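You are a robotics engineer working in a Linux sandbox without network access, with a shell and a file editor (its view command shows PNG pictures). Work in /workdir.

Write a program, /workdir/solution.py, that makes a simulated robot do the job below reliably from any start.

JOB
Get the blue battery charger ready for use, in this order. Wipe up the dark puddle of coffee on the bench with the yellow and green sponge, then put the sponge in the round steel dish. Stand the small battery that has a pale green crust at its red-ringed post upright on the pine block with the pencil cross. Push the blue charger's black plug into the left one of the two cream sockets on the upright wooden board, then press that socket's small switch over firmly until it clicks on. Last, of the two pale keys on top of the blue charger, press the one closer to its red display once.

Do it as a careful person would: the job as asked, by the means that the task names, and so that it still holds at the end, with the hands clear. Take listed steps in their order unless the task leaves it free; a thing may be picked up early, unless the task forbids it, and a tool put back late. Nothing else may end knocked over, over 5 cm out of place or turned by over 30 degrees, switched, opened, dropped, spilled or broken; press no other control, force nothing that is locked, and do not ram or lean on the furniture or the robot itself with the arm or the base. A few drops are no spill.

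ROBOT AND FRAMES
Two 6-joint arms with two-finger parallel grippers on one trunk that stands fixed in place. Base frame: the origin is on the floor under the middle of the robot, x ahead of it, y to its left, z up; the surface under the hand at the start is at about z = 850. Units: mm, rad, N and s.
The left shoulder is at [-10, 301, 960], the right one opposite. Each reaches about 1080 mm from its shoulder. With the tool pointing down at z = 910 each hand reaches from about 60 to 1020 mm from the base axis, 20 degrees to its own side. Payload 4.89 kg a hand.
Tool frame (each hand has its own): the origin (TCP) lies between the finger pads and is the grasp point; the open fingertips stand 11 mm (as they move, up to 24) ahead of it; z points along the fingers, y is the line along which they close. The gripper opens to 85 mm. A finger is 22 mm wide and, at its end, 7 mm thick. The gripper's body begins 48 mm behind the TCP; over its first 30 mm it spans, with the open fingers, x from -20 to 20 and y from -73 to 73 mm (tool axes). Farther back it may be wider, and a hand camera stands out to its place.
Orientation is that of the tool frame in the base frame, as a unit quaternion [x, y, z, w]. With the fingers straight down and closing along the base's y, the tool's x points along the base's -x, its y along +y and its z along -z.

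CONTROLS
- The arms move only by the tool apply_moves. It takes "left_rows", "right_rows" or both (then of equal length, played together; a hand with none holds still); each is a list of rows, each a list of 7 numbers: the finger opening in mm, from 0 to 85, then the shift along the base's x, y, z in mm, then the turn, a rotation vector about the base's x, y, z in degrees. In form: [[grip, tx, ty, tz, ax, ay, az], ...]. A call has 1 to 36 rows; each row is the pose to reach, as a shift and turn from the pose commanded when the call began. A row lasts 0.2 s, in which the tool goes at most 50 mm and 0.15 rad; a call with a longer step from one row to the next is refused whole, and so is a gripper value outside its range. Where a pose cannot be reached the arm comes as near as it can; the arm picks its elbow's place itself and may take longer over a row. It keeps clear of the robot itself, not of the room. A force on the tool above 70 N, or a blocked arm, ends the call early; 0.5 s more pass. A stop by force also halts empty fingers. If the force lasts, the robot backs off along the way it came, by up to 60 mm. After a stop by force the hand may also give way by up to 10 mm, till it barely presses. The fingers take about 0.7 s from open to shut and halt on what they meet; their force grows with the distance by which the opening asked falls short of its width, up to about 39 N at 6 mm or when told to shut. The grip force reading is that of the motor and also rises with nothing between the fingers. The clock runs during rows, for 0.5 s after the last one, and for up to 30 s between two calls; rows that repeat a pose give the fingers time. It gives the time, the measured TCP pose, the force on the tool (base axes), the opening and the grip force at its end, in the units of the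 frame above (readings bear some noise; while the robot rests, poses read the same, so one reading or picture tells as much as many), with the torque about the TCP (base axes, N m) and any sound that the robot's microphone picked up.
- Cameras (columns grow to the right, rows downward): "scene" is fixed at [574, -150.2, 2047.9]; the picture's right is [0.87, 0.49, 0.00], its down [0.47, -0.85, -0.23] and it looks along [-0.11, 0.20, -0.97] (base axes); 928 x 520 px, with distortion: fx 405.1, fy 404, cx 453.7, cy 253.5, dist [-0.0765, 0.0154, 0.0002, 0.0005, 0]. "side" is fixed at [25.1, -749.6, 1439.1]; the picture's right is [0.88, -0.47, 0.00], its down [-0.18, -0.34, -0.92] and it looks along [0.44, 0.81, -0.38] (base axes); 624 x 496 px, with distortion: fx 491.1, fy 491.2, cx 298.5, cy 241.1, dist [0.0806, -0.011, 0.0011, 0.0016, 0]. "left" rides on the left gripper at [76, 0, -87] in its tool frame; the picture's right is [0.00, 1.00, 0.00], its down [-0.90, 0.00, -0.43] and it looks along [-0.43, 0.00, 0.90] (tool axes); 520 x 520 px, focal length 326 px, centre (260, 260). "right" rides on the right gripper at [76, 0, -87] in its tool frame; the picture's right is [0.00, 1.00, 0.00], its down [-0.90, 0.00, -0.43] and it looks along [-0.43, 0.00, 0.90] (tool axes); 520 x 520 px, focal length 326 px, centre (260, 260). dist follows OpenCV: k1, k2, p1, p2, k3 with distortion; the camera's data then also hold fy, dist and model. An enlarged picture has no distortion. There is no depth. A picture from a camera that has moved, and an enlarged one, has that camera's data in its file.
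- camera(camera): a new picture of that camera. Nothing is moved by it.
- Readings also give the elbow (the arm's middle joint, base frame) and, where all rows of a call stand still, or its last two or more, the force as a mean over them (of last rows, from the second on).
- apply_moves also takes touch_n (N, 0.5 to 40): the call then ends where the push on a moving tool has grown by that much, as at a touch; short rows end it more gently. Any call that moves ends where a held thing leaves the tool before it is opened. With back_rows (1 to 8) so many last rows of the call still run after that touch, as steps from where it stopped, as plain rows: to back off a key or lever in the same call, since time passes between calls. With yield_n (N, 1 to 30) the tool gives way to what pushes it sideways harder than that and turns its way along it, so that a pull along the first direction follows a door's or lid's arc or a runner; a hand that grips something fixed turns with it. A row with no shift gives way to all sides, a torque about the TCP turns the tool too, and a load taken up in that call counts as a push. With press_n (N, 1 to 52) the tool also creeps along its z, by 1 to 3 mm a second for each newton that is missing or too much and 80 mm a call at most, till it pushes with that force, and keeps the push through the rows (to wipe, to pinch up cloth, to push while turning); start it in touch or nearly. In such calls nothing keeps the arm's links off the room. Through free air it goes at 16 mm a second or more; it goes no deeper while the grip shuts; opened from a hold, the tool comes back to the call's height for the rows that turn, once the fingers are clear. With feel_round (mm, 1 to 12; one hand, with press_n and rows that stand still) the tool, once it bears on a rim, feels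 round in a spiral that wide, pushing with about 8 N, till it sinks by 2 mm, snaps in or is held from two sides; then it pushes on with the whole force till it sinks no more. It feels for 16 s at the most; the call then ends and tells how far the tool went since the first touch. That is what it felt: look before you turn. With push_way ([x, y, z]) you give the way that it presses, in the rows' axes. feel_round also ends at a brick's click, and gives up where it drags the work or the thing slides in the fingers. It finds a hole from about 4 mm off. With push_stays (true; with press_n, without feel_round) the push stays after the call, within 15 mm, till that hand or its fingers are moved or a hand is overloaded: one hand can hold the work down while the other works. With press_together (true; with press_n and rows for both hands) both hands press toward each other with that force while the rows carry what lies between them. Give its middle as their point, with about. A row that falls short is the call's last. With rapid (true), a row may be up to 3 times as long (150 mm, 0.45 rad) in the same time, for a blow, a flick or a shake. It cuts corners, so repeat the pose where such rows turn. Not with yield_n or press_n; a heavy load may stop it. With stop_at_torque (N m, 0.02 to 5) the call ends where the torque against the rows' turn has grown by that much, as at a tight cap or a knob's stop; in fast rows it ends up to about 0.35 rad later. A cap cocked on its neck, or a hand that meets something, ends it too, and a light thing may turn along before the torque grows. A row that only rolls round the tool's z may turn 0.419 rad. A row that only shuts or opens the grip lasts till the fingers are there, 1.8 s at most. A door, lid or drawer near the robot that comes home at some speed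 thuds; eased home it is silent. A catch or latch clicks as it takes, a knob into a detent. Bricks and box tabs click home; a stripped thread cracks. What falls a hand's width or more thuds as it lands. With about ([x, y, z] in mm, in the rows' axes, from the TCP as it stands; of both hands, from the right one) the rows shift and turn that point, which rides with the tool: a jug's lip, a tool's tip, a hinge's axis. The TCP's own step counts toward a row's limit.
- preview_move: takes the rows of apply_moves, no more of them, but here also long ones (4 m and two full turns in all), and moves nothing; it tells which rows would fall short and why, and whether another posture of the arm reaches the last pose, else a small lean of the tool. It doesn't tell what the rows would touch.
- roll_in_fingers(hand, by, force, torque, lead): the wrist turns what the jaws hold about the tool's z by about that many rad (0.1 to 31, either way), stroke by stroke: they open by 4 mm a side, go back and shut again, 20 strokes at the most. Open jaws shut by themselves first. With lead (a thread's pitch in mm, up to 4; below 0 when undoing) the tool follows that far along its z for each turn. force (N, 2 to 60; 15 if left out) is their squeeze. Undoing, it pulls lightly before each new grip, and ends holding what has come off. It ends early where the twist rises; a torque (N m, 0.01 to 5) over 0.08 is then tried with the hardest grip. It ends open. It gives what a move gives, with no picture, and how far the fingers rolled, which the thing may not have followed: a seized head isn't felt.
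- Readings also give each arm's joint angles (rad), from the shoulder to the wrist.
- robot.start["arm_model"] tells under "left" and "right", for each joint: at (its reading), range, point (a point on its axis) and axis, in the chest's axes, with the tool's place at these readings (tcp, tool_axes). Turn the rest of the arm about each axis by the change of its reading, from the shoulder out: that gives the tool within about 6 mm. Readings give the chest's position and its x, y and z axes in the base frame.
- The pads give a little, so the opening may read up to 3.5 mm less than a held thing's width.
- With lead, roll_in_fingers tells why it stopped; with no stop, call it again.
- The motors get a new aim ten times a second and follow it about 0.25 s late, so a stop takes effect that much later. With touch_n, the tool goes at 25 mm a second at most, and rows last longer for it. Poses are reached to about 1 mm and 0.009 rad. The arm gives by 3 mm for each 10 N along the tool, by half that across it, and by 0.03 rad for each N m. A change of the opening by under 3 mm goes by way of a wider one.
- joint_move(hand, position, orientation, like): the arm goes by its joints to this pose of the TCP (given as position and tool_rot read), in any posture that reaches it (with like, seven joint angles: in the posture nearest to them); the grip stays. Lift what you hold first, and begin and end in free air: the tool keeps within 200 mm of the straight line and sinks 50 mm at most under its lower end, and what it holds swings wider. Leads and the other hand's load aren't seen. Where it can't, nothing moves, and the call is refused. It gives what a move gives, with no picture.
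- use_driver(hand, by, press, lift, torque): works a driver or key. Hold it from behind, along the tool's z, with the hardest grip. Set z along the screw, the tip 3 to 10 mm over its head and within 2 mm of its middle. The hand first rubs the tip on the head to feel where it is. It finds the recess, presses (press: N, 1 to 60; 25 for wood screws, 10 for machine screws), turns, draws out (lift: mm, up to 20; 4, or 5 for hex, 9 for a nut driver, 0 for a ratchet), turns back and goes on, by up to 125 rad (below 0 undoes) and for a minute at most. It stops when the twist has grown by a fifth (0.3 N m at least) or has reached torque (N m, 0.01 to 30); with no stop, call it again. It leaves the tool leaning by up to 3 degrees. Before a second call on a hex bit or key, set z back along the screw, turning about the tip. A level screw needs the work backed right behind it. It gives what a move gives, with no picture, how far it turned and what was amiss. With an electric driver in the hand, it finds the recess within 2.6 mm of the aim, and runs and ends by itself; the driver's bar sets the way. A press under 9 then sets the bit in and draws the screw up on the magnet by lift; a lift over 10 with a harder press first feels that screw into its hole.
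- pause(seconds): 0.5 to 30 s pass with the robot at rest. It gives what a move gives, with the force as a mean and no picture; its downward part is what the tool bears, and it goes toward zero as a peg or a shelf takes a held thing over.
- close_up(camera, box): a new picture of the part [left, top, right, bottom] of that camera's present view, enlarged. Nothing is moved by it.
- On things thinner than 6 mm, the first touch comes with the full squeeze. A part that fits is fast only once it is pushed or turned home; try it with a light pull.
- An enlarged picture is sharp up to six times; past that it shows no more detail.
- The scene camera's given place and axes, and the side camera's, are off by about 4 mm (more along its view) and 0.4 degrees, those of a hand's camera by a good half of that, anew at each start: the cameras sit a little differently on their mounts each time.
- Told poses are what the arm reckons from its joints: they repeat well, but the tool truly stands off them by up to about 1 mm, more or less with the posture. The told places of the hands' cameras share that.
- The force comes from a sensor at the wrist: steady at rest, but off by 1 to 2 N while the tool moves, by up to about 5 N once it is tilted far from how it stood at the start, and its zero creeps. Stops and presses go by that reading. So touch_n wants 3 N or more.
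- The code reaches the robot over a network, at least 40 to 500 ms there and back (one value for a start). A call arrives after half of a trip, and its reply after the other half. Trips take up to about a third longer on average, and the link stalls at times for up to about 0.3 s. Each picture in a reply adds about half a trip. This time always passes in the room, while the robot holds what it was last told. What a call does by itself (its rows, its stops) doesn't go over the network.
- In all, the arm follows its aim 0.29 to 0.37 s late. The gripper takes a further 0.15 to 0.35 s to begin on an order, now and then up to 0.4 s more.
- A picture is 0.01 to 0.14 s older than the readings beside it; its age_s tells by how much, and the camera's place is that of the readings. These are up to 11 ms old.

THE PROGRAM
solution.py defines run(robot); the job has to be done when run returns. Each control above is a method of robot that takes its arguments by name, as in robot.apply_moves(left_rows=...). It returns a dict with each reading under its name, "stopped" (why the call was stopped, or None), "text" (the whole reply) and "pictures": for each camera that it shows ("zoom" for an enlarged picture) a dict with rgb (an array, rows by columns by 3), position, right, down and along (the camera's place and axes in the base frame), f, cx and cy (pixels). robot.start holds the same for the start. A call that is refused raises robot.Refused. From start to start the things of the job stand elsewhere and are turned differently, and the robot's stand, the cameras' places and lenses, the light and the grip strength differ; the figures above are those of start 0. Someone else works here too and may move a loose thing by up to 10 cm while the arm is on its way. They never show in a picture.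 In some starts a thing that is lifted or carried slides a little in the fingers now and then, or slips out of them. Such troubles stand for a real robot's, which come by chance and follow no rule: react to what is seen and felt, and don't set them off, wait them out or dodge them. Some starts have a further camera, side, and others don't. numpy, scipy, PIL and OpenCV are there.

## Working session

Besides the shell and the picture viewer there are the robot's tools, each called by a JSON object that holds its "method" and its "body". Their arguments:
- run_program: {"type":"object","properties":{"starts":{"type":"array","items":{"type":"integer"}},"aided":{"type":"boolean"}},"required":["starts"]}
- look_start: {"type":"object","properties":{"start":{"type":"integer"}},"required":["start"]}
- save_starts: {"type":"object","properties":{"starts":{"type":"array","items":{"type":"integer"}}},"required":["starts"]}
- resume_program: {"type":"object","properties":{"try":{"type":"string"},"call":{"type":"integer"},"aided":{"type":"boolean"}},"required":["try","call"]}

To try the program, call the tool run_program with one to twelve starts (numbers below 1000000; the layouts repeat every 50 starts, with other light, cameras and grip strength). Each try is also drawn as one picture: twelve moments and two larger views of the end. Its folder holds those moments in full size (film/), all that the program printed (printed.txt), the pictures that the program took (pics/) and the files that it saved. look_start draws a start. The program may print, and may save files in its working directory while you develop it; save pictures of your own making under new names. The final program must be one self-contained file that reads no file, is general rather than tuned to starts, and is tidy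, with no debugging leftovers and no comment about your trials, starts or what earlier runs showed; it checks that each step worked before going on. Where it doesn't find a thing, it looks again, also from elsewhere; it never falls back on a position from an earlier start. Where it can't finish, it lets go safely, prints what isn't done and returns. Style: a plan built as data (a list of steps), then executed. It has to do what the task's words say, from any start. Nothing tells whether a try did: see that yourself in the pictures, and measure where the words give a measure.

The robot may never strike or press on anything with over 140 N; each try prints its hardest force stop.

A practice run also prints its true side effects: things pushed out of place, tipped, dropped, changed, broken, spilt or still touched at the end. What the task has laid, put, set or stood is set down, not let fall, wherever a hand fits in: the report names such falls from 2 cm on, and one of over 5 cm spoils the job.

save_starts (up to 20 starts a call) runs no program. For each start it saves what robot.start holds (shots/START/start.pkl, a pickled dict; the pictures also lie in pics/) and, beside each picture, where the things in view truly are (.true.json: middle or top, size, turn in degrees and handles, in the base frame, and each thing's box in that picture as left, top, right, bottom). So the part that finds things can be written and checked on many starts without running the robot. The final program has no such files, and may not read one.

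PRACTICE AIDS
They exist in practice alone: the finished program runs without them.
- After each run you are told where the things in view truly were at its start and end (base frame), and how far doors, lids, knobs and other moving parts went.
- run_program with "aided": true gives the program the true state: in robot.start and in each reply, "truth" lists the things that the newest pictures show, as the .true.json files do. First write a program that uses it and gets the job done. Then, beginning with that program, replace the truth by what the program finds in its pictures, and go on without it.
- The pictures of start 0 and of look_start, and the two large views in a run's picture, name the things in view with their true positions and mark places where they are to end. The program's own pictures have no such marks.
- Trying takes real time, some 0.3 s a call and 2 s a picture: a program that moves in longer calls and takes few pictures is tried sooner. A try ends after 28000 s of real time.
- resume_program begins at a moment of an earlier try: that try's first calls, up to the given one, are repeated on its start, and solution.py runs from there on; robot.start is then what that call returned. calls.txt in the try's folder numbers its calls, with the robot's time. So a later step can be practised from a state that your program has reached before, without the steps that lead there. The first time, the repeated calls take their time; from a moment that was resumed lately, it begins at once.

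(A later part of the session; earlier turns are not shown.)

{"method": "run_program", "body": {"starts": [121,117,113,111,101,119,131,120,125,135,112,118]}}

```text
start 121: the program ran to its end; ended at 409 s after 174 calls; force stops 0; side effects: none; picture: runs/023_start121/film.png
truly, at the start (base frame, mm): sponge middle [324.0, 118.0, 866.0]; steel parts dish middle [353.0, 423.0, 871.0], turned -17.0 degrees; gate battery middle [497.0, -296.0, 897.0], turned -145.0 degrees; marked pine block middle [353.0, -31.0, 867.0], turned 13.0 degrees; blue charger plug middle [496.0, -39.0, 871.0], turned 179.0 degrees; inner bench outlet middle [648.0, -300.0, 1003.0], turned -90.0 degrees; inner bench outlet switch middle [625.0, -295.0, 1033.0], turned to 0.0 degrees (shut 0.0, open 48.0); rate key middle [781.0, 224.0, 940.0], slid to -0.0 (shut 0.0, open 2.0); outer bench outlet switch middle [625.0, -395.0, 1033.0], turned to 0.0 degrees (shut 0.0, open 48.0)
truly, at the end (base frame, mm): sponge middle [356.0, 423.0, 880.0]; steel parts dish middle [353.0, 423.0, 871.0], turned -17.0 degrees; gate battery middle [351.0, -30.0, 932.0], turned -167.0 degrees; marked pine block middle [353.0, -31.0, 867.0], turned 13.0 degrees; blue charger plug middle [626.0, -300.0, 979.0], turned -90.0 degrees; inner bench outlet middle [648.0, -300.0, 1003.0], turned -90.0 degrees; inner bench outlet switch middle [625.0, -305.0, 1033.0], turned to 48.0 degrees (shut 0.0, open 48.0); rate key middle [781.0, 224.0, 940.0], slid to -0.0 (shut 0.0, open 2.0); spray bottle trigger middle [275.0, -723.0, 1075.0], turned to -0.0 degrees (shut 0.0, open 20.0); outer bench outlet switch middle [625.0, -395.0, 1033.0], turned to 0.0 degrees (shut 0.0, open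 48.0); alarm battery middle [510.0, -550.0, 897.0], turned -98.0 degrees; wire brush middle [400.0, -550.0, 870.0], turned -85.0 degrees; cartridge fuse middle [384.0, -295.0, 857.0], turned -105.0 degrees
truly, parts that move: inner bench outlet switch turns from 0 (shut) to 48 (open) degrees: 0 at the start, 0 to 48 on the way, 48 at the end; rate key slides from 0 (shut) to 2 (open) mm: -0 at the start, -0 to -0 on the way, -0 at the end; outer bench outlet switch turns from 0 (shut) to 48 (open) degrees: 0 at the start, 0 to 0 on the way, 0 at the end; start key slides from 0 (shut) to 2 (open) mm: -0 at the start, -0 to -0 on the way, -0 at the end; blue charger black clamp lever turns from 0 (shut) to 28 (open) degrees: -0 at the start, -0 to -0 on the way, -0 at the end; blue charger red clamp lever turns from 0 (shut) to 28 (open) degrees: -0 at the start, -0 to -0 on the way, -0 at the end; drill trigger slides from 0 (shut) to 7 (open) mm: -0 at the start, -0 to -0 on the way, -0 at the end; drill chuck turns from 0 (shut) to 360 (open) degrees: 0 at the start, 0 to 0 on the way, 0 at the end
Trying to stand the battery on the block: the fingers met something on their way round the battery.
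Trying to push the plug into the left socket: the plug had to be drawn clear first.
The job is done.

start 117: the program ran to its end; ended at 351 s after 154 calls; force stops 0; side effects: none; picture: runs/023_start117/film.png
truly, at the start (base frame, mm): sponge middle [350.0, 181.0, 866.0]; steel parts dish middle [445.0, 340.0, 871.0], turned -177.0 degrees; gate battery middle [495.0, -303.0, 897.0], turned -166.0 degrees; marked pine block middle [394.0, -55.0, 867.0], turned 172.0 degrees; blue charger plug middle [550.0, -109.0, 871.0], turned -131.0 degrees; inner bench outlet middle [648.0, -250.0, 1003.0], turned -90.0 degrees; inner bench outlet switch middle [625.0, -245.0, 1033.0], turned to 0.0 degrees (shut 0.0, open 48.0); rate key middle [781.0, 274.0, 940.0], slid to -0.0 (shut 0.0, open 2.0); outer bench outlet switch middle [625.0, -345.0, 1033.0], turned to 0.0 degrees (shut 0.0, open 48.0); cartridge fuse middle [384.0, -170.0, 857.0], turned -80.0 degrees; cartridge fuse middle [384.0, -245.0, 857.0], turned -105.0 degrees; wood chip middle [543.0, -45.0, 852.0], turned -120.0 degrees
truly, at the end (base frame, mm): sponge middle [451.0, 337.0, 880.0]; steel parts dish middle [445.0, 340.0, 871.0], turned -177.0 degrees; gate battery middle [395.0, -56.0, 932.0], turned 172.0 degrees; marked pine block middle [394.0, -55.0, 867.0], turned 172.0 degrees; blue charger plug middle [626.0, -250.0, 979.0], turned -90.0 degrees; inner bench outlet middle [648.0, -250.0, 1003.0], turned -90.0 degrees; inner bench outlet switch middle [625.0, -255.0, 1033.0], turned to 48.0 degrees (shut 0.0, open 48.0); rate key middle [781.0, 274.0, 940.0], slid to -0.0 (shut 0.0, open 2.0); outer bench outlet switch middle [625.0, -345.0, 1033.0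], turned to 0.0 degrees (shut 0.0, open 48.0); wire brush middle [400.0, -500.0, 870.0], turned -85.0 degrees; alarm battery middle [510.0, -500.0, 897.0], turned -98.0 degrees; degreaser spray middle [275.0, -710.0, 985.0], turned -90.0 degrees; cartridge fuse middle [384.0, -245.0, 857.0], turned -105.0 degrees
truly, parts that move: inner bench outlet switch turns from 0 (shut) to 48 (open) degrees: 0 at the start, 0 to 48 on the way, 48 at the end; rate key slides from 0 (shut) to 2 (open) mm: -0 at the start, -0 to -0 on the way, -0 at the end; outer bench outlet switch turns from 0 (shut) to 48 (open) degrees: 0 at the start, 0 to 0 on the way, 0 at the end; start key slides from 0 (shut) to 2 (open) mm: -0 at the start, -0 to -0 on the way, -0 at the end; blue charger black clamp lever turns from 0 (shut) to 28 (open) degrees: -0 at the start, -0 to -0 on the way, -0 at the end; blue charger red clamp lever turns from 0 (shut) to 28 (open) degrees: -0 at the start, -0 to -0 on the way, -0 at the end; multimeter dial turns from 0 (shut) to 180 (open) degrees: 0 at the start, 0 to 0 on the way, 0 at the end; drill trigger slides from 0 (shut) to 7 (open) mm: -0 at the start, -0 to -0 on the way, -0 at the end
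The job is done.

start 113: the program ran to its end; ended at 470 s after 194 calls; force stops 0; side effects: none; picture: runs/023_start113/film.png
truly, at the start (base frame, mm): sponge middle [349.0, 92.0, 866.0]; steel parts dish middle [382.0, 508.0, 871.0], turned -66.0 degrees; gate battery middle [472.0, -233.0, 897.0], turned -78.0 degrees; marked pine block middle [288.0, -69.0, 867.0], turned 83.0 degrees; blue charger plug middle [571.0, 17.0, 871.0], turned -157.0 degrees; inner bench outlet middle [648.0, -250.0, 1003.0], turned -90.0 degrees; inner bench outlet switch middle [625.0, -245.0, 1033.0], turned to 0.0 degrees (shut 0.0, open 48.0); rate key middle [781.0, 274.0, 940.0], slid to -0.0 (shut 0.0, open 2.0); outer bench outlet switch middle [625.0, -345.0, 1033.0], turned to 0.0 degrees (shut 0.0, open 48.0); cartridge fuse middle [384.0, -170.0, 857.0], turned -80.0 degrees; blue charger mains cord middle [649.0, 48.0, 882.0]; cartridge fuse middle [384.0, -245.0, 857.0], turned -105.0 degrees
truly, at the end (base frame, mm): sponge middle [384.0, 506.0, 880.0]; steel parts dish middle [382.0, 508.0, 871.0], turned -66.0 degrees; gate battery middle [288.0, -68.0, 932.0], turned -97.0 degrees; marked pine block middle [288.0, -69.0, 867.0], turned 83.0 degrees; blue charger plug middle [626.0, -250.0, 979.0], turned -90.0 degrees; inner bench outlet middle [648.0, -250.0, 1003.0], turned -90.0 degrees; inner bench outlet switch middle [625.0, -255.0, 1033.0], turned to 48.0 degrees (shut 0.0, open 48.0); rate key middle [781.0, 274.0, 940.0], slid to -0.0 (shut 0.0, open 2.0); spray bottle trigger middle [275.0, -673.0, 1075.0], turned to -0.0 degrees (shut 0.0, open 20.0); outer bench outlet switch middle [625.0, -345.0, 1033.0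], turned to 0.0 degrees (shut 0.0, open 48.0); wire brush middle [400.0, -500.0, 870.0], turned -85.0 degrees; alarm battery middle [510.0, -500.0, 897.0], turned -98.0 degrees; degreaser spray middle [275.0, -710.0, 985.0], turned -90.0 degrees; cartridge fuse middle [384.0, -245.0, 857.0], turned -105.0 degrees
truly, parts that move: inner bench outlet switch turns from 0 (shut) to 48 (open) degrees: 0 at the start, 0 to 48 on the way, 48 at the end; rate key slides from 0 (shut) to 2 (open) mm: -0 at the start, -0 to -0 on the way, -0 at the end; outer bench outlet switch turns from 0 (shut) to 48 (open) degrees: 0 at the start, 0 to 0 on the way, 0 at the end; start key slides from 0 (shut) to 2 (open) mm: -0 at the start, -0 to -0 on the way, -0 at the end; blue charger black clamp lever turns from 0 (shut) to 28 (open) degrees: -0 at the start, -0 to -0 on the way, -0 at the end; blue charger red clamp lever turns from 0 (shut) to 28 (open) degrees: -0 at the start, -0 to -0 on the way, -0 at the end; drill trigger slides from 0 (shut) to 7 (open) mm: -0 at the start, -0 to -0 on the way, -0 at the end; drill chuck turns from 0 (shut) to 360 (open) degrees: 0 at the start, 0 to 0 on the way, 0 at the end
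Trying to push the plug into the left socket: the left hand missed the plug.
Trying to push the plug into the left socket: the left hand missed the plug.
The job is done.

start 111: the program ran to its end; ended at 316 s after 142 calls; force stops 0; side effects: none; picture: runs/023_start111/film.png
truly, at the start (base frame, mm): sponge middle [349.0, 224.0, 866.0]; steel parts dish middle [348.0, 439.0, 871.0], turned 144.0 degrees; gate battery middle [501.0, -275.0, 897.0], turned 92.0 degrees; marked pine block middle [444.0, 4.0, 867.0], turned -174.0 degrees; blue charger plug middle [574.0, -104.0, 871.0], turned -139.0 degrees; inner bench outlet middle [698.0, -250.0, 1003.0], turned -90.0 degrees; inner bench outlet switch middle [675.0, -245.0, 1033.0], turned to 0.0 degrees (shut 0.0, open 48.0); rate key middle [831.0, 274.0, 940.0], slid to -0.0 (shut 0.0, open 2.0)
truly, at the end (base frame, mm): sponge middle [352.0, 437.0, 880.0]; steel parts dish middle [348.0, 439.0, 871.0], turned 144.0 degrees; gate battery middle [444.0, 1.0, 932.0], turned 6.0 degrees; marked pine block middle [444.0, 4.0, 867.0], turned -174.0 degrees; blue charger plug middle [676.0, -250.0, 979.0], turned -90.0 degrees; inner bench outlet middle [698.0, -250.0, 1003.0], turned -90.0 degrees; inner bench outlet switch middle [675.0, -255.0, 1033.0], turned to 48.0 degrees (shut 0.0, open 48.0); rate key middle [831.0, 274.0, 940.0], slid to -0.0 (shut 0.0, open 2.0); spray bottle trigger middle [325.0, -673.0, 1075.0], turned to -0.0 degrees (shut 0.0, open 20.0); outer bench outlet switch middle [675.0, -345.0, 1033.0], turned to 0.0 degrees (shut 0.0, open 48.0); wire brush middle [450.0, -500.0, 870.0], turned -85.0 degrees; alarm battery middle [560.0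, -500.0, 897.0], turned -98.0 degrees; degreaser spray middle [325.0, -710.0, 985.0], turned -90.0 degrees; cartridge fuse middle [434.0, -245.0, 857.0], turned -105.0 degrees
truly, parts that move: inner bench outlet switch turns from 0 (shut) to 48 (open) degrees: 0 at the start, 0 to 48 on the way, 48 at the end; rate key slides from 0 (shut) to 2 (open) mm: -0 at the start, -0 to -0 on the way, -0 at the end; outer bench outlet switch turns from 0 (shut) to 48 (open) degrees: 0 at the start, 0 to 0 on the way, 0 at the end; start key slides from 0 (shut) to 2 (open) mm: -0 at the start, -0 to -0 on the way, -0 at the end; blue charger black clamp lever turns from 0 (shut) to 28 (open) degrees: -0 at the start, -0 to -0 on the way, -0 at the end; blue charger red clamp lever turns from 0 (shut) to 28 (open) degrees: -0 at the start, -0 to -0 on the way, -0 at the end; drill trigger slides from 0 (shut) to 7 (open) mm: -0 at the start, -0 to -0 on the way, -0 at the end; spray bottle trigger turns from 0 (shut) to 20 (open) degrees: -0 at the start, -0 to -0 on the way, -0 at the end
The job is done.

start 101: the program ran to its end; ended at 318 s after 134 calls; force stops 0; side effects: none; picture: runs/023_start101/film.png
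truly, at the start (base frame, mm): sponge middle [292.0, 88.0, 866.0]; steel parts dish middle [397.0, 247.0, 871.0], turned 4.0 degrees; gate battery middle [500.0, -292.0, 897.0], turned -120.0 degrees; marked pine block middle [334.0, -85.0, 867.0], turned 143.0 degrees; blue charger plug middle [499.0, -99.0, 871.0], turned -163.0 degrees; inner bench outlet middle [648.0, -300.0, 1003.0], turned -90.0 degrees; inner bench outlet switch middle [625.0, -295.0, 1033.0], turned to 0.0 degrees (shut 0.0, open 48.0); rate key middle [781.0, 224.0, 940.0], slid to -0.0 (shut 0.0, open 2.0)
truly, at the end (base frame, mm): sponge middle [396.0, 246.0, 880.0]; steel parts dish middle [397.0, 247.0, 871.0], turned 4.0 degrees; gate battery middle [336.0, -86.0, 932.0], turned -37.0 degrees; marked pine block middle [334.0, -85.0, 867.0], turned 143.0 degrees; blue charger plug middle [626.0, -300.0, 979.0], turned -90.0 degrees; inner bench outlet middle [648.0, -300.0, 1003.0], turned -90.0 degrees; inner bench outlet switch middle [625.0, -305.0, 1033.0], turned to 48.0 degrees (shut 0.0, open 48.0); rate key middle [781.0, 224.0, 940.0], slid to -0.0 (shut 0.0, open 2.0); spray bottle trigger middle [275.0, -723.0, 1075.0], turned to -0.0 degrees (shut 0.0, open 20.0); outer bench outlet switch middle [625.0, -395.0, 1033.0], turned to 0.0 degrees (shut 0.0, open 48.0); alarm battery middle [510.0, -550.0, 897.0], turned -98.0 degrees; wire brush middle [400.0, -550.0, 870.0], turned -85.0 degrees; cartridge fuse middle [384.0, -295.0, 857.0], turned -105.0 degrees
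truly, parts that move: inner bench outlet switch turns from 0 (shut) to 48 (open) degrees: 0 at the start, 0 to 48 on the way, 48 at the end; rate key slides from 0 (shut) to 2 (open) mm: -0 at the start, -0 to -0 on the way, -0 at the end; outer bench outlet switch turns from 0 (shut) to 48 (open) degrees: 0 at the start, 0 to 0 on the way, 0 at the end; start key slides from 0 (shut) to 2 (open) mm: -0 at the start, -0 to -0 on the way, -0 at the end; blue charger black clamp lever turns from 0 (shut) to 28 (open) degrees: -0 at the start, -0 to -0 on the way, -0 at the end; blue charger red clamp lever turns from 0 (shut) to 28 (open) degrees: -0 at the start, -0 to -0 on the way, -0 at the end; drill trigger slides from 0 (shut) to 7 (open) mm: -0 at the start, -0 to -0 on the way, -0 at the end; spray bottle trigger turns from 0 (shut) to 20 (open) degrees: -0 at the start, -0 to -0 on the way, -0 at the end
The job is done.

start 119: the program ran to its end; ended at 962 s after 387 calls; force stops 0; side effects: none; picture: runs/023_start119/film.png
truly, at the start (base frame, mm): sponge middle [380.0, 238.0, 866.0]; steel parts dish middle [348.0, 577.0, 871.0], turned -110.0 degrees; gate battery middle [495.0, -290.0, 897.0], turned -87.0 degrees; marked pine block middle [276.0, -91.0, 867.0], turned 91.0 degrees; blue charger plug middle [521.0, -104.0, 871.0], turned -67.0 degrees; inner bench outlet middle [648.0, -250.0, 1003.0], turned -90.0 degrees; inner bench outlet switch middle [625.0, -245.0, 1033.0], turned to 0.0 degrees (shut 0.0, open 48.0); rate key middle [781.0, 274.0, 940.0], slid to -0.0 (shut 0.0, open 2.0); outer bench outlet switch middle [625.0, -345.0, 1033.0], turned to 0.0 degrees (shut 0.0, open 48.0); cartridge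 fuse middle [384.0, -170.0, 857.0], turned -80.0 degrees
truly, at the end (base frame, mm): sponge middle [352.0, 577.0, 880.0]; steel parts dish middle [348.0, 577.0, 871.0], turned -110.0 degrees; gate battery middle [276.0, -90.0, 932.0], turned -89.0 degrees; marked pine block middle [276.0, -91.0, 867.0], turned 91.0 degrees; blue charger plug middle [503.0, -54.0, 872.0], turned -98.0 degrees; inner bench outlet middle [648.0, -250.0, 1003.0], turned -90.0 degrees; inner bench outlet switch middle [625.0, -245.0, 1033.0], turned to 0.0 degrees (shut 0.0, open 48.0); rate key middle [781.0, 274.0, 940.0], slid to -0.0 (shut 0.0, open 2.0); outer bench outlet switch middle [625.0, -345.0, 1033.0], turned to 0.0 degrees (shut 0.0, open 48.0); wire brush middle [400.0, -500.0, 870.0], turned -85.0 degrees; alarm battery middle [510.0, -500.0, 897.0], turned -98.0 degrees; degreaser spray middle [275.0, -710.0, 985.0], turned -90.0 degrees; cartridge fuse middle [384.0, -245.0, 857.0], turned -105.0 degrees
truly, parts that move: inner bench outlet switch turns from 0 (shut) to 48 (open) degrees: 0 at the start, 0 to 0 on the way, 0 at the end; rate key slides from 0 (shut) to 2 (open) mm: -0 at the start, -0 to -0 on the way, -0 at the end; outer bench outlet switch turns from 0 (shut) to 48 (open) degrees: 0 at the start, 0 to 0 on the way, 0 at the end; start key slides from 0 (shut) to 2 (open) mm: -0 at the start, -0 to -0 on the way, -0 at the end; blue charger black clamp lever turns from 0 (shut) to 28 (open) degrees: -0 at the start, -0 to -0 on the way, -0 at the end; blue charger red clamp lever turns from 0 (shut) to 28 (open) degrees: -0 at the start, -0 to -0 on the way, -0 at the end; drill chuck turns from 0 (shut) to 360 (open) degrees: 0 at the start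, 0 to 0 on the way, 0 at the end; drill trigger slides from 0 (shut) to 7 (open) mm: -0 at the start, -0 to -0 on the way, -0 at the end
Trying to push the plug into the left socket: the pins did not go into the slots.
Trying to push the plug into the left socket: the plug has turned too far in the fingers.
Trying to push the plug into the left socket: the plug had to be drawn clear first.
Trying to push the plug into the left socket: the plug had to be drawn clear first.
Trying to push the plug into the left socket: the plug had to be drawn clear first.
Trying to push the plug into the left socket: the plug had to be drawn clear first.
Trying to push the plug into the left socket: the plug had to be drawn clear first.
Trying to push the plug into the left socket: the plug had to be drawn clear first.
Trying to push the plug into the left socket: the plug had to be drawn clear first.
Trying to push the plug into the left socket: the plug had to be drawn clear first.
Trying to push the plug into the left socket: the plug had to be drawn clear first.
Trying to push the plug into the left socket: the plug had to be drawn clear first.
Not done: push the plug into the left socket; switch the socket on; press the key nearer the display; see that the sponge and the battery have stayed in place; take the hands clear.

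start 131: the program ran to its end; ended at 392 s after 168 calls; force stops 0; side effects: none; picture: runs/023_start131/film.png
truly, at the start (base frame, mm): sponge middle [297.0, 287.0, 866.0]; steel parts dish middle [461.0, 303.0, 871.0], turned -84.0 degrees; gate battery middle [490.0, -199.0, 897.0], turned 83.0 degrees; marked pine block middle [364.0, -57.0, 867.0], turned 2.0 degrees; blue charger plug middle [579.0, 29.0, 871.0], turned -169.0 degrees; inner bench outlet middle [648.0, -250.0, 1003.0], turned -90.0 degrees; inner bench outlet switch middle [625.0, -245.0, 1033.0], turned to 0.0 degrees (shut 0.0, open 48.0); rate key middle [781.0, 274.0, 940.0], slid to -0.0 (shut 0.0, open 2.0); outer bench outlet switch middle [625.0, -345.0, 1033.0], turned to 0.0 degrees (shut 0.0, open 48.0); cartridge fuse middle [384.0, -170.0, 857.0], turned -80.0 degrees
truly, at the end (base frame, mm): sponge middle [463.0, 303.0, 880.0]; steel parts dish middle [461.0, 303.0, 871.0], turned -84.0 degrees; gate battery middle [362.0, -58.0, 932.0], turned 2.0 degrees; marked pine block middle [364.0, -57.0, 867.0], turned 2.0 degrees; blue charger plug middle [626.0, -250.0, 979.0], turned -90.0 degrees; inner bench outlet middle [648.0, -250.0, 1003.0], turned -90.0 degrees; inner bench outlet switch middle [625.0, -255.0, 1033.0], turned to 48.0 degrees (shut 0.0, open 48.0); rate key middle [781.0, 274.0, 940.0], slid to -0.0 (shut 0.0, open 2.0); outer bench outlet switch middle [625.0, -345.0, 1033.0], turned to 0.0 degrees (shut 0.0, open 48.0); wire brush middle [400.0, -500.0, 870.0], turned -85.0 degrees; alarm battery middle [510.0, -500.0, 897.0], turned -98.0 degrees; degreaser spray middle [275.0, -710.0, 985.0], turned -90.0 degrees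; cartridge fuse middle [384.0, -245.0, 857.0], turned -105.0 degrees
truly, parts that move: inner bench outlet switch turns from 0 (shut) to 48 (open) degrees: 0 at the start, 0 to 48 on the way, 48 at the end; rate key slides from 0 (shut) to 2 (open) mm: -0 at the start, -0 to -0 on the way, -0 at the end; outer bench outlet switch turns from 0 (shut) to 48 (open) degrees: 0 at the start, 0 to 0 on the way, 0 at the end; start key slides from 0 (shut) to 2 (open) mm: -0 at the start, -0 to -0 on the way, -0 at the end; blue charger black clamp lever turns from 0 (shut) to 28 (open) degrees: -0 at the start, -0 to -0 on the way, -0 at the end; blue charger red clamp lever turns from 0 (shut) to 28 (open) degrees: -0 at the start, -0 to -0 on the way, -0 at the end; multimeter dial turns from 0 (shut) to 180 (open) degrees: 0 at the start, 0 to 0 on the way, 0 at the end; spray bottle trigger turns from 0 (shut) to 20 (open) degrees: -0 at the start, -0 to -0 on the way, -0 at the end
Trying to stand the battery on the block: the fingers met something on their way round the battery.
The job is done.

start 120: the program ran to its end; ended at 863 s after 367 calls; force stops 0; side effects: none; picture: runs/023_start120/film.png
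truly, at the start (base frame, mm): sponge middle [393.0, 155.0, 866.0]; steel parts dish middle [330.0, 564.0, 871.0], turned -37.0 degrees; gate battery middle [502.0, -271.0, 897.0], turned -10.0 degrees; marked pine block middle [455.0, -32.0, 867.0], turned 90.0 degrees; blue charger plug middle [566.0, 5.0, 873.0], turned -134.0 degrees; inner bench outlet middle [648.0, -250.0, 1003.0], turned -90.0 degrees; inner bench outlet switch middle [625.0, -245.0, 1033.0], turned to 0.0 degrees (shut 0.0, open 48.0); rate key middle [781.0, 274.0, 940.0], slid to -0.0 (shut 0.0, open 2.0); outer bench outlet switch middle [625.0, -345.0, 1033.0], turned to 0.0 degrees (shut 0.0, open 48.0)
truly, at the end (base frame, mm): sponge middle [335.0, 566.0, 880.0]; steel parts dish middle [330.0, 564.0, 871.0], turned -37.0 degrees; gate battery middle [456.0, -29.0, 932.0], turned -90.0 degrees; marked pine block middle [455.0, -32.0, 867.0], turned 90.0 degrees; blue charger plug middle [626.0, -250.0, 979.0], turned -90.0 degrees; inner bench outlet middle [648.0, -250.0, 1003.0], turned -90.0 degrees; inner bench outlet switch middle [625.0, -255.0, 1033.0], turned to 48.0 degrees (shut 0.0, open 48.0); rate key middle [781.0, 274.0, 940.0], slid to -0.0 (shut 0.0, open 2.0); outer bench outlet switch middle [625.0, -345.0, 1033.0], turned to 0.0 degrees (shut 0.0, open 48.0); wire brush middle [400.0, -500.0, 870.0], turned -85.0 degrees; alarm battery middle [510.0, -500.0, 897.0], turned -98.0 degrees; degreaser spray middle [275.0, -710.0, 985.0], turned -90.0 degrees; cartridge fuse middle [384.0, -245.0, 857.0], turned -105.0 degrees
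truly, parts that move: inner bench outlet switch turns from 0 (shut) to 48 (open) degrees: 0 at the start, 0 to 48 on the way, 48 at the end; rate key slides from 0 (shut) to 2 (open) mm: -0 at the start, -0 to -0 on the way, -0 at the end; outer bench outlet switch turns from 0 (shut) to 48 (open) degrees: 0 at the start, 0 to 0 on the way, 0 at the end; start key slides from 0 (shut) to 2 (open) mm: -0 at the start, -0 to -0 on the way, -0 at the end; blue charger black clamp lever turns from 0 (shut) to 28 (open) degrees: -0 at the start, -0 to -0 on the way, -0 at the end; blue charger red clamp lever turns from 0 (shut) to 28 (open) degrees: -0 at the start, -0 to -0 on the way, -0 at the end; drill chuck turns from 0 (shut) to 360 (open) degrees: 0 at the start, 0 to 0 on the way, 0 at the end; drill trigger slides from 0 (shut) to 7 (open) mm: -0 at the start, -0 to -0 on the way, -0 at the end
Trying to push the plug into the left socket: the right hand has no clear way.
Trying to see that the sponge and the battery have stayed in place: could not get a good look at the block.
Trying to see that the sponge and the battery have stayed in place: could not get a good look at the block.
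Trying to see that the sponge and the battery have stayed in place: could not get a good look at the block.
Not done: see that the sponge and the battery have stayed in place; take the hands clear.

start 125: the program ran to its end; ended at 398 s after 153 calls; force stops 0; side effects: none; picture: runs/023_start125/film.png
truly, at the start (base frame, mm): sponge middle [303.0, 219.0, 866.0]; steel parts dish middle [375.0, 592.0, 871.0], turned 138.0 degrees; gate battery middle [506.0, -209.0, 897.0], turned -14.0 degrees; marked pine block middle [357.0, 17.0, 867.0], turned -164.0 degrees; blue charger plug middle [554.0, 59.0, 871.0], turned 97.0 degrees; inner bench outlet middle [648.0, -200.0, 1003.0], turned -90.0 degrees; inner bench outlet switch middle [625.0, -195.0, 1033.0], turned to 0.0 degrees (shut 0.0, open 48.0); rate key middle [781.0, 324.0, 940.0], slid to -0.0 (shut 0.0, open 2.0); outer bench outlet switch middle [625.0, -295.0, 1033.0], turned to 0.0 degrees (shut 0.0, open 48.0)
truly, at the end (base frame, mm): sponge middle [380.0, 589.0, 880.0]; steel parts dish middle [375.0, 592.0, 871.0], turned 138.0 degrees; gate battery middle [357.0, 17.0, 932.0], turned 16.0 degrees; marked pine block middle [357.0, 17.0, 867.0], turned -164.0 degrees; blue charger plug middle [626.0, -200.0, 979.0], turned -91.0 degrees; inner bench outlet middle [648.0, -200.0, 1003.0], turned -90.0 degrees; inner bench outlet switch middle [625.0, -205.0, 1033.0], turned to 48.0 degrees (shut 0.0, open 48.0); rate key middle [781.0, 324.0, 940.0], slid to -0.0 (shut 0.0, open 2.0); spray bottle trigger middle [275.0, -623.0, 1075.0], turned to -0.0 degrees (shut 0.0, open 20.0); outer bench outlet switch middle [625.0, -295.0, 1033.0], turned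 to 0.0 degrees (shut 0.0, open 48.0); wire brush middle [400.0, -450.0, 870.0], turned -85.0 degrees; alarm battery middle [510.0, -450.0, 897.0], turned -98.0 degrees; degreaser spray middle [275.0, -660.0, 985.0], turned -90.0 degrees
truly, parts that move: inner bench outlet switch turns from 0 (shut) to 48 (open) degrees: 0 at the start, 0 to 48 on the way, 48 at the end; rate key slides from 0 (shut) to 2 (open) mm: -0 at the start, -0 to -0 on the way, -0 at the end; outer bench outlet switch turns from 0 (shut) to 48 (open) degrees: 0 at the start, 0 to 0 on the way, 0 at the end; spray bottle trigger turns from 0 (shut) to 20 (open) degrees: -0 at the start, -0 to -0 on the way, -0 at the end; start key slides from 0 (shut) to 2 (open) mm: -0 at the start, -0 to -0 on the way, -0 at the end; blue charger black clamp lever turns from 0 (shut) to 28 (open) degrees: -0 at the start, -0 to -0 on the way, -0 at the end; blue charger red clamp lever turns from 0 (shut) to 28 (open) degrees: -0 at the start, -0 to -0 on the way, -0 at the end; drill trigger slides from 0 (shut) to 7 (open) mm: -0 at the start, -0 to -0 on the way, -0 at the end
The job is done.

start 135: the program ran to its end; ended at 383 s after 168 calls; force stops 0; side effects: none; picture: runs/023_start135/film.png
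truly, at the start (base frame, mm): sponge middle [371.0, 232.0, 866.0]; steel parts dish middle [335.0, 429.0, 871.0], turned 148.0 degrees; gate battery middle [471.0, -217.0, 897.0], turned 86.0 degrees; marked pine block middle [379.0, 68.0, 867.0], turned -80.0 degrees; blue charger plug middle [521.0, 46.0, 871.0], turned 93.0 degrees; inner bench outlet middle [648.0, -200.0, 1003.0], turned -90.0 degrees; inner bench outlet switch middle [625.0, -195.0, 1033.0], turned to 0.0 degrees (shut 0.0, open 48.0); rate key middle [781.0, 324.0, 940.0], slid to -0.0 (shut 0.0, open 2.0); outer bench outlet switch middle [625.0, -295.0, 1033.0], turned to 0.0 degrees (shut 0.0, open 48.0); cartridge fuse middle [384.0, -120.0, 857.0], turned -80.0 degrees; cartridge fuse middle [384.0, -195.0, 857.0], turned -105.0 degrees
truly, at the end (base frame, mm): sponge middle [338.0, 429.0, 880.0]; steel parts dish middle [335.0, 429.0, 871.0], turned 148.0 degrees; gate battery middle [380.0, 68.0, 932.0], turned 100.0 degrees; marked pine block middle [379.0, 68.0, 867.0], turned -80.0 degrees; blue charger plug middle [626.0, -200.0, 979.0], turned -91.0 degrees; inner bench outlet middle [648.0, -200.0, 1003.0], turned -90.0 degrees; inner bench outlet switch middle [625.0, -205.0, 1033.0], turned to 48.0 degrees (shut 0.0, open 48.0); rate key middle [781.0, 324.0, 940.0], slid to -0.0 (shut 0.0, open 2.0); spray bottle trigger middle [275.0, -623.0, 1075.0], turned to -0.0 degrees (shut 0.0, open 20.0); outer bench outlet switch middle [625.0, -295.0, 1033.0], turned to 0.0 degrees (shut 0.0, open 48.0); wire brush middle [400.0, -450.0, 870.0], turned -85.0 degrees; alarm battery middle [510.0, -450.0, 897.0], turned -98.0 degrees; degreaser spray middle [275.0, -660.0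, 985.0], turned -90.0 degrees
truly, parts that move: inner bench outlet switch turns from 0 (shut) to 48 (open) degrees: 0 at the start, 0 to 48 on the way, 48 at the end; rate key slides from 0 (shut) to 2 (open) mm: -0 at the start, -0 to -0 on the way, -0 at the end; outer bench outlet switch turns from 0 (shut) to 48 (open) degrees: 0 at the start, 0 to 0 on the way, 0 at the end; spray bottle trigger turns from 0 (shut) to 20 (open) degrees: -0 at the start, -0 to -0 on the way, -0 at the end; start key slides from 0 (shut) to 2 (open) mm: -0 at the start, -0 to -0 on the way, -0 at the end; blue charger black clamp lever turns from 0 (shut) to 28 (open) degrees: -0 at the start, -0 to -0 on the way, -0 at the end; blue charger red clamp lever turns from 0 (shut) to 28 (open) degrees: -0 at the start, -0 to -0 on the way, -0 at the end; drill trigger slides from 0 (shut) to 7 (open) mm: -0 at the start, -0 to -0 on the way, -0 at the end
Trying to stand the battery on the block: the fingers met something on their way round the battery.
The job is done.

start 112: the program ran to its end; ended at 382 s after 166 calls; force stops 0; side effects: none; picture: runs/023_start112/film.png
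truly, at the start (base frame, mm): sponge middle [317.0, 116.0, 866.0]; steel parts dish middle [530.0, 293.0, 871.0], turned 49.0 degrees; gate battery middle [506.0, -255.0, 897.0], turned 90.0 degrees; marked pine block middle [390.0, -21.0, 867.0], turned 177.0 degrees; blue charger plug middle [559.0, -10.0, 875.0], turned -91.0 degrees; inner bench outlet middle [698.0, -300.0, 1003.0], turned -90.0 degrees; inner bench outlet switch middle [675.0, -295.0, 1033.0], turned to 0.0 degrees (shut 0.0, open 48.0); rate key middle [831.0, 224.0, 940.0], slid to -0.0 (shut 0.0, open 2.0); outer bench outlet switch middle [675.0, -395.0, 1033.0], turned to 0.0 degrees (shut 0.0, open 48.0); cartridge fuse middle [434.0, -220.0, 857.0], turned -80.0 degrees; cartridge fuse middle [434.0, -295.0, 857.0], turned -105.0 degrees; wood chip middle [593.0, -95.0, 852.0], turned -120.0 degrees
truly, at the end (base frame, mm): sponge middle [536.0, 291.0, 880.0]; steel parts dish middle [530.0, 293.0, 871.0], turned 49.0 degrees; gate battery middle [392.0, -21.0, 932.0], turned 177.0 degrees; marked pine block middle [390.0, -21.0, 867.0], turned 177.0 degrees; blue charger plug middle [675.0, -300.0, 979.0], turned -91.0 degrees; inner bench outlet middle [698.0, -300.0, 1003.0], turned -90.0 degrees; inner bench outlet switch middle [675.0, -305.0, 1033.0], turned to 48.0 degrees (shut 0.0, open 48.0); rate key middle [831.0, 224.0, 940.0], slid to -0.0 (shut 0.0, open 2.0); spray bottle trigger middle [325.0, -723.0, 1075.0], turned to -0.0 degrees (shut 0.0, open 20.0); outer bench outlet switch middle [675.0, -395.0, 1033.0], turned to 0.0 degrees (shut 0.0, open 48.0); cartridge fuse middle [434.0, -295.0, 857.0], turned -105.0 degrees; wire brush middle [450.0, -550.0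, 870.0], turned -85.0 degrees; alarm battery middle [560.0, -550.0, 897.0], turned -98.0 degrees
truly, parts that move: inner bench outlet switch turns from 0 (shut) to 48 (open) degrees: 0 at the start, 0 to 48 on the way, 48 at the end; rate key slides from 0 (shut) to 2 (open) mm: -0 at the start, -0 to -0 on the way, -0 at the end; outer bench outlet switch turns from 0 (shut) to 48 (open) degrees: 0 at the start, 0 to 0 on the way, 0 at the end; start key slides from 0 (shut) to 2 (open) mm: -0 at the start, -0 to -0 on the way, -0 at the end; blue charger black clamp lever turns from 0 (shut) to 28 (open) degrees: -0 at the start, -0 to -0 on the way, -0 at the end; blue charger red clamp lever turns from 0 (shut) to 28 (open) degrees: -0 at the start, -0 to -0 on the way, -0 at the end; multimeter dial turns from 0 (shut) to 180 (open) degrees: 0 at the start, 0 to 0 on the way, 0 at the end; spray bottle trigger turns from 0 (shut) to 20 (open) degrees: -0 at the start, -0 to -0 on the way, -0 at the end
The job is done.

start 118: the program ran to its end; ended at 367 s after 152 calls; force stops 0; side effects: none; picture: runs/023_start118/film.png
truly, at the start (base frame, mm): sponge middle [387.0, 257.0, 866.0]; steel parts dish middle [365.0, 530.0, 871.0], turned -85.0 degrees; gate battery middle [493.0, -216.0, 897.0], turned 49.0 degrees; marked pine block middle [368.0, 80.0, 867.0], turned 74.0 degrees; blue charger plug middle [570.0, 78.0, 869.0], turned -51.0 degrees; inner bench outlet middle [648.0, -200.0, 1003.0], turned -90.0 degrees; inner bench outlet switch middle [625.0, -195.0, 1033.0], turned to 0.0 degrees (shut 0.0, open 48.0); rate key middle [781.0, 324.0, 940.0], slid to -0.0 (shut 0.0, open 2.0); outer bench outlet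 switch middle [625.0, -295.0, 1033.0], turned to 0.0 degrees (shut 0.0, open 48.0); cartridge fuse middle [384.0, -120.0, 857.0], turned -80.0 degrees; cartridge fuse middle [384.0, -195.0, 857.0], turned -105.0 degrees
truly, at the end (base frame, mm): sponge middle [369.0, 529.0, 880.0]; steel parts dish middle [365.0, 530.0, 871.0], turned -85.0 degrees; gate battery middle [368.0, 80.0, 932.0], turned 74.0 degrees; marked pine block middle [368.0, 80.0, 867.0], turned 74.0 degrees; blue charger plug middle [626.0, -200.0, 979.0], turned -90.0 degrees; inner bench outlet middle [648.0, -200.0, 1003.0], turned -90.0 degrees; inner bench outlet switch middle [625.0, -205.0, 1033.0], turned to 48.0 degrees (shut 0.0, open 48.0); rate key middle [781.0, 324.0, 940.0], slid to -0.0 (shut 0.0, open 2.0); spray bottle trigger middle [275.0, -623.0, 1075.0], turned to -0.0 degrees (shut 0.0, open 20.0); outer bench outlet switch middle [625.0, -295.0, 1033.0], turned to 0.0 degrees (shut 0.0, open 48.0); wire brush middle [400.0, -450.0, 870.0], turned -85.0 degrees; alarm battery middle [510.0, -450.0, 897.0], turned -98.0 degrees; degreaser spray middle [275.0, -660.0, 985.0], turned -90.0 degrees
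truly, parts that move: inner bench outlet switch turns from 0 (shut) to 48 (open) degrees: 0 at the start, 0 to 48 on the way, 48 at the end; rate key slides from 0 (shut) to 2 (open) mm: -0 at the start, -0 to -0 on the way, -0 at the end; outer bench outlet switch turns from 0 (shut) to 48 (open) degrees: 0 at the start, 0 to 0 on the way, 0 at the end; start key slides from 0 (shut) to 2 (open) mm: -0 at the start, -0 to -0 on the way, -0 at the end; blue charger black clamp lever turns from 0 (shut) to 28 (open) degrees: -0 at the start, -0 to -0 on the way, -0 at the end; blue charger red clamp lever turns from 0 (shut) to 28 (open) degrees: -0 at the start, -0 to -0 on the way, -0 at the end; drill chuck turns from 0 (shut) to 360 (open) degrees: 0 at the start, 0 to 0 on the way, 0 at the end; drill trigger slides from 0 (shut) to 7 (open) mm: -0 at the start, -0 to -0 on the way, -0 at the end
The job is done.
```

```bash
cd /workdir; awk '/STATE take_plug/{f=1} f' runs/023_start119/log.txt | head -135 | grep -v "travel_to_any < view_along\|pic .* view_along\|set_grip" | cut -c1-215
```

```text
   # STATE take_plug call 67 t 150.5
68 t154.2 r [527.0, -102.1, 1120.6] F[0.1, -0.3, 0.4] T[0.04, -0.01, 0.0] o85.1/0.1  travel_to_any < measure_lying_plug < take_plug < plug_in  
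69 pic right picture < look < measure_lying_plug < take_plug < plug_in
   # fit 0.78 [0.78 0.78 0.75] [536.87 -90.32 867.5 ] z [-0.31  0.78 -0.54] x [-0.93 -0.12  0.35] vs first guess 123.83 [ -9.98   5.66 -15.51] off [0.43 0.09 0.33]
76 t179.5 r [340.3, -419.5, 1260.5] F[0.1, 0.3, 0.5] T[-0.03, -0.02, -0.01] o85.1/0.1  park < take_plug < plug_in  
77 t186.0 l [508.6, -95.8, 976.2] F[-0.1, -0.1, -0.2] T[0.02, -0.02, 0.0] o85.1/0.0  grasp_plug < take_plug < plug_in  
78 pic left close_picture < grasp_plug < take_plug < plug_in
   # SHIFT [-0.08 -0.06  0.05]
80 t190.5 l [510.2, -99.3, 940.4] F[0.1, 0.1, 0.3] T[0.0, 0.02, -0.01] o32.6/0.0  grasp_plug < take_plug < plug_in  
81 t193.7 l [509.2, -102.6, 902.0] F[0.0, 0.0, 0.1] T[0.0, -0.01, 0.01] o32.6/0.0 {'touch_n': 6.0} feel < grasp_plug < take_plug < plug_in  
   # WINDING -172.65
83 t199.0 l [509.3, -103.2, 1037.1] F[0.2, -0.3, -1.3] T[0.05, 0.01, -0.02] o12.9/20.7  rise < take_plug < plug_in  
   # STATE hand_over call 83 t 199.0
   # WINDING -172.65
84 t207.3 l [531.6, -15.8, 1025.2] F[-0.6, -1.0, -2.4] T[-0.11, 0.0, -0.08] o13.3/21.1  hand_over < plug_in  
85 t212.2 l [544.2, 29.7, 1019.3] F[-1.0, -1.0, -2.5] T[-0.15, -0.01, -0.02] o13.3/20.5  hand_over < plug_in  
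90 pic left close_picture < measure_held_plug < hand_over < plug_in
   # fit 0.62 [0.71 0.42 0.49] [ 547.86  -15.   1009.92] z [ 0.65 -0.29 -0.71] x [ 0.01  0.93 -0.37] vs first guess 1.66 [ 0.95  0.18 -0.71] off [0.45 0.11 0.08]
91 t227.5 r [495.8, -47.3, 1086.4] F[-0.7, -1.4, 1.0] T[0.16, -0.1, 0.06] o85.1/0.1  grasp_plug < hand_over < plug_in  
92 pic right close_picture < grasp_plug < hand_over < plug_in
   # SHIFT [-0.29  0.42 -0.26]
94 t231.8 r [514.7, -32.5, 1057.9] F[-0.7, -1.5, 1.4] T[0.14, -0.09, 0.08] o54.0/0.1  grasp_plug < hand_over < plug_in  
95 t235.1 r [534.3, -18.5, 1028.0] F[-0.7, -1.2, 1.0] T[0.13, -0.09, 0.05] o54.0/0.1 {'touch_n': 6.0} feel < grasp_plug < hand_over < plug_in  
   # WINDING 81.86
   # WINDING 81.9
98 t242.0 l [573.5, 85.4, 1084.1] F[-0.4, -0.7, -3.2] T[-0.19, 0.12, -0.03] o31.8/0.1  plug_in  
100 t248.7 l [360.0, 439.9, 1259.8] F[0.5, -0.8, -0.5] T[0.12, 0.06, 0.0] o85.1/0.0  park < plug_in  
   # STATE insert_plug call 100 t 248.7
101 t253.5 r [565.0, -250.3, 996.2] F[-2.0, -0.9, 2.0] T[0.31, 0.18, 0.26] o36.6/20.4  line_up < insert_plug < plug_in  
108 pic right close_picture < measure_held_plug < line_up < insert_plug < plug_in
   # fit 0.76 [0.79 0.83 0.57] [ 584.6  -249.73  986.91] z [ 0.99  0.04 -0.1 ] x [-0.1   0.01 -0.99] vs first guess 5.88 [-0.71  0.64  1.55] off [1.02 1.76 1.67 0.14]
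109 t269.0 l [360.4, 439.8, 1260.2] F[0.3, -0.7, -0.4] T[0.11, 0.03, -0.01] o85.1/0.0  park < make_way < line_up < insert_plug < plug_in  
110 t270.4 r [565.1, -250.3, 992.7] F[-2.4, -1.5, 2.2] T[0.31, 0.18, 0.34] o36.6/20.8  line_up < insert_plug < plug_in  
117 pic right close_picture < measure_held_plug < line_up < insert_plug < plug_in
   # fit 0.79 [0.84 0.81 0.55] [ 585.8  -251.35  984.97] z [ 1.   -0.03 -0.06] x [-0.06  0.01 -1.  ] vs first guess 4.17 [ 0.26 -0.83 -0.47] off [1.32 1.55 1.48 0.15]
   # AIM [ 630.64 -250.49  985.75]
118 t283.4 r [588.0, -250.0, 992.4] F[-2.9, -0.8, 2.4] T[0.28, 0.15, 0.28] o36.6/20.7  ease_pins_in < insert_plug < plug_in  
119 t284.5 r [588.7, -250.1, 992.1] F[-2.9, -0.8, 2.2] T[0.29, 0.13, 0.3] o36.6/20.6  ease_pins_in < insert_plug < plug_in  
120 t285.5 r [589.9, -250.1, 992.0] F[-2.9, -1.2, 2.6] T[0.32, 0.17, 0.36] o36.6/20.6  ease_pins_in < insert_plug < plug_in  
121 t286.5 r [591.5, -250.1, 991.8] F[-3.0, -0.9, 2.8] T[0.28, 0.22, 0.33] o36.6/20.8  ease_pins_in < insert_plug < plug_in  
122 t287.6 r [591.7, -250.1, 992.2] F[-8.1, -2.1, 2.0] T[0.29, 0.2, 0.28] o36.6/20.8  ease_pins_in < insert_plug < plug_in  
123 t304.6 r [592.1, -248.8, 993.6] F[-10.1, -1.9, 2.5] T[0.3, 0.22, 0.34] o36.6/20.3 {'press_n': 16.0, 'push_way': [1, 0, 0], 'feel_round': 2.0} push < ease_pins_in < insert_plug < plug_in  {'the right tool went si
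   TEXT t: 304.6 | the right tool went since the first touch: [0.5, 1.3, 1.2]
   # DEPTH False
124 t307.4 r [562.1, -248.8, 994.5] F[-0.7, -1.5, 2.5] T[0.26, 0.1, 0.24] o36.6/19.9  insert_plug < plug_in  
   # Trying to push the plug into the left socket: the pins did not go into the slots.
125 t309.1 r [562.1, -248.8, 994.5] F[-0.9, -1.9, 2.5] T[0.29, 0.09, 0.28] o36.6/20.3 {'seconds': 1.0} recover  
   # STATE insert_plug call 126 t 310.5
127 t315.4 l [359.4, 439.5, 1260.0] F[0.4, -1.2, -0.5] T[0.18, 0.05, -0.01] o85.1/0.1  park < make_way < line_up < insert_plug < plug_in  
128 t316.6 r [565.0, -250.2, 991.6] F[-1.0, -2.2, 2.8] T[0.3, 0.12, 0.33] o36.6/20.4  line_up < insert_plug < plug_in  
135 pic right close_picture < measure_held_plug < line_up < insert_plug < plug_in
   # fit 0.78 [0.82 0.79 0.57] [ 585.52 -250.22  984.25] z [ 0.9  -0.   -0.44] x [-0.44  0.   -0.9 ] vs first guess 25.85 [-0.66  0.36 -0.96] off [1.18 1.15 1.06 0.09]
136 t331.9 l [360.0, 439.6, 1259.5] F[0.0, -0.4, 0.0] T[0.05, -0.02, -0.01] o85.1/0.2  park < put_back < line_up < insert_plug < plug_in  
137 t336.6 r [571.0, 21.6, 933.7] F[0.1, -0.8, 1.2] T[0.0, -0.03, 0.04] o36.6/20.5  travel_to_any < put_back < line_up < insert_plug < plug_in  
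138 t339.6 r [571.7, 21.1, 903.1] F[0.5, -1.1, 2.3] T[0.03, 0.0, 0.04] o36.6/20.2 {'touch_n': 4.0} feel < set_down < put_back < line_up < insert_plug < plug_in STOP stopped in row 11 (right hand): the force on the t
   # WINDING 64.8
140 t344.0 r [571.6, 14.2, 992.0] F[0.4, -0.3, -0.1] T[0.06, 0.04, -0.01] o64.4/0.0  set_down < put_back < line_up < insert_plug < plug_in  
   # Trying to push the plug into the left socket: the plug has turned too far in the fingers.
142 t347.5 r [571.6, 14.2, 992.0] F[0.5, -0.6, 0.1] T[0.09, 0.05, 0.01] o85.1/0.1 {'seconds': 1.0} recover  
   # STATE take_plug call 144 t 350.4
145 t354.4 r [572.2, 19.0, 1120.0] F[0.6, -0.2, 0.1] T[0.03, 0.09, 0.01] o85.1/0.1  travel_to_any < measure_lying_plug < take_plug < plug_in  
146 pic right picture < look < measure_lying_plug < take_plug < plug_in
   # fit 0.77 [0.82 0.76 0.59] [449.92 -28.72 877.38] z [ 0.36 -0.32  0.88] x [ 0.93  0.2  -0.31] vs first guess 21.79 [ 0.54 -7.74  1.23] off [0.11 0.08 0.18]
159 t392.4 r [474.3, -18.4, 949.3] F[0.3, -0.3, 0.5] T[0.06, 0.02, 0.02] o85.1/0.1  draw_plug_clear < take_plug < plug_in  
161 t396.3 r [474.0, -18.8, 938.4] F[-1.1, -1.1, 3.2] T[-0.06, 0.06, -0.04] o31.8/0.8 {'touch_n': 5.0} feel < draw_plug_clear < take_plug < plug_in STOP stopped in row 6 (right hand): the force on the tool changed b
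163 t401.9 r [532.0, -34.0, 941.2] F[0.0, 0.0, 2.2] T[0.05, 0.01, -0.01] o0.0/16.6 {'touch_n': 12.0} feel < draw_plug_clear < take_plug < plug_in  
165 t406.2 r [532.1, -34.0, 1030.5] F[0.0, -0.4, 0.0] T[0.05, -0.01, 0.0] o31.8/0.0  draw_plug_clear < take_plug < plug_in  
   # Trying to push the plug into the left socket: the plug had to be drawn clear first.
166 t407.8 r [532.1, -34.0, 1030.4] F[0.5, -0.4, -0.2] T[0.06, 0.05, 0.01] o31.8/0.1 {'seconds': 1.0} recover  
   # STATE take_plug call 168 t 411.5
169 t413.6 r [508.2, -44.2, 1119.8] F[0.2, -0.4, 0.5] T[0.05, 0.01, 0.0] o85.1/0.0  travel_to_any < measure_lying_plug < take_plug < plug_in  
170 pic right picture < look < measure_lying_plug < take_plug < plug_in
   # fit 0.79 [0.83 0.77 0.6 ] [441.09 -41.25 876.98] z [ 0.37 -0.28  0.89] x [ 0.92  0.25 -0.3 ] vs first guess 20.67 [ 5.54 -7.22 -2.17] off [0.25 0.12 0.26]
```

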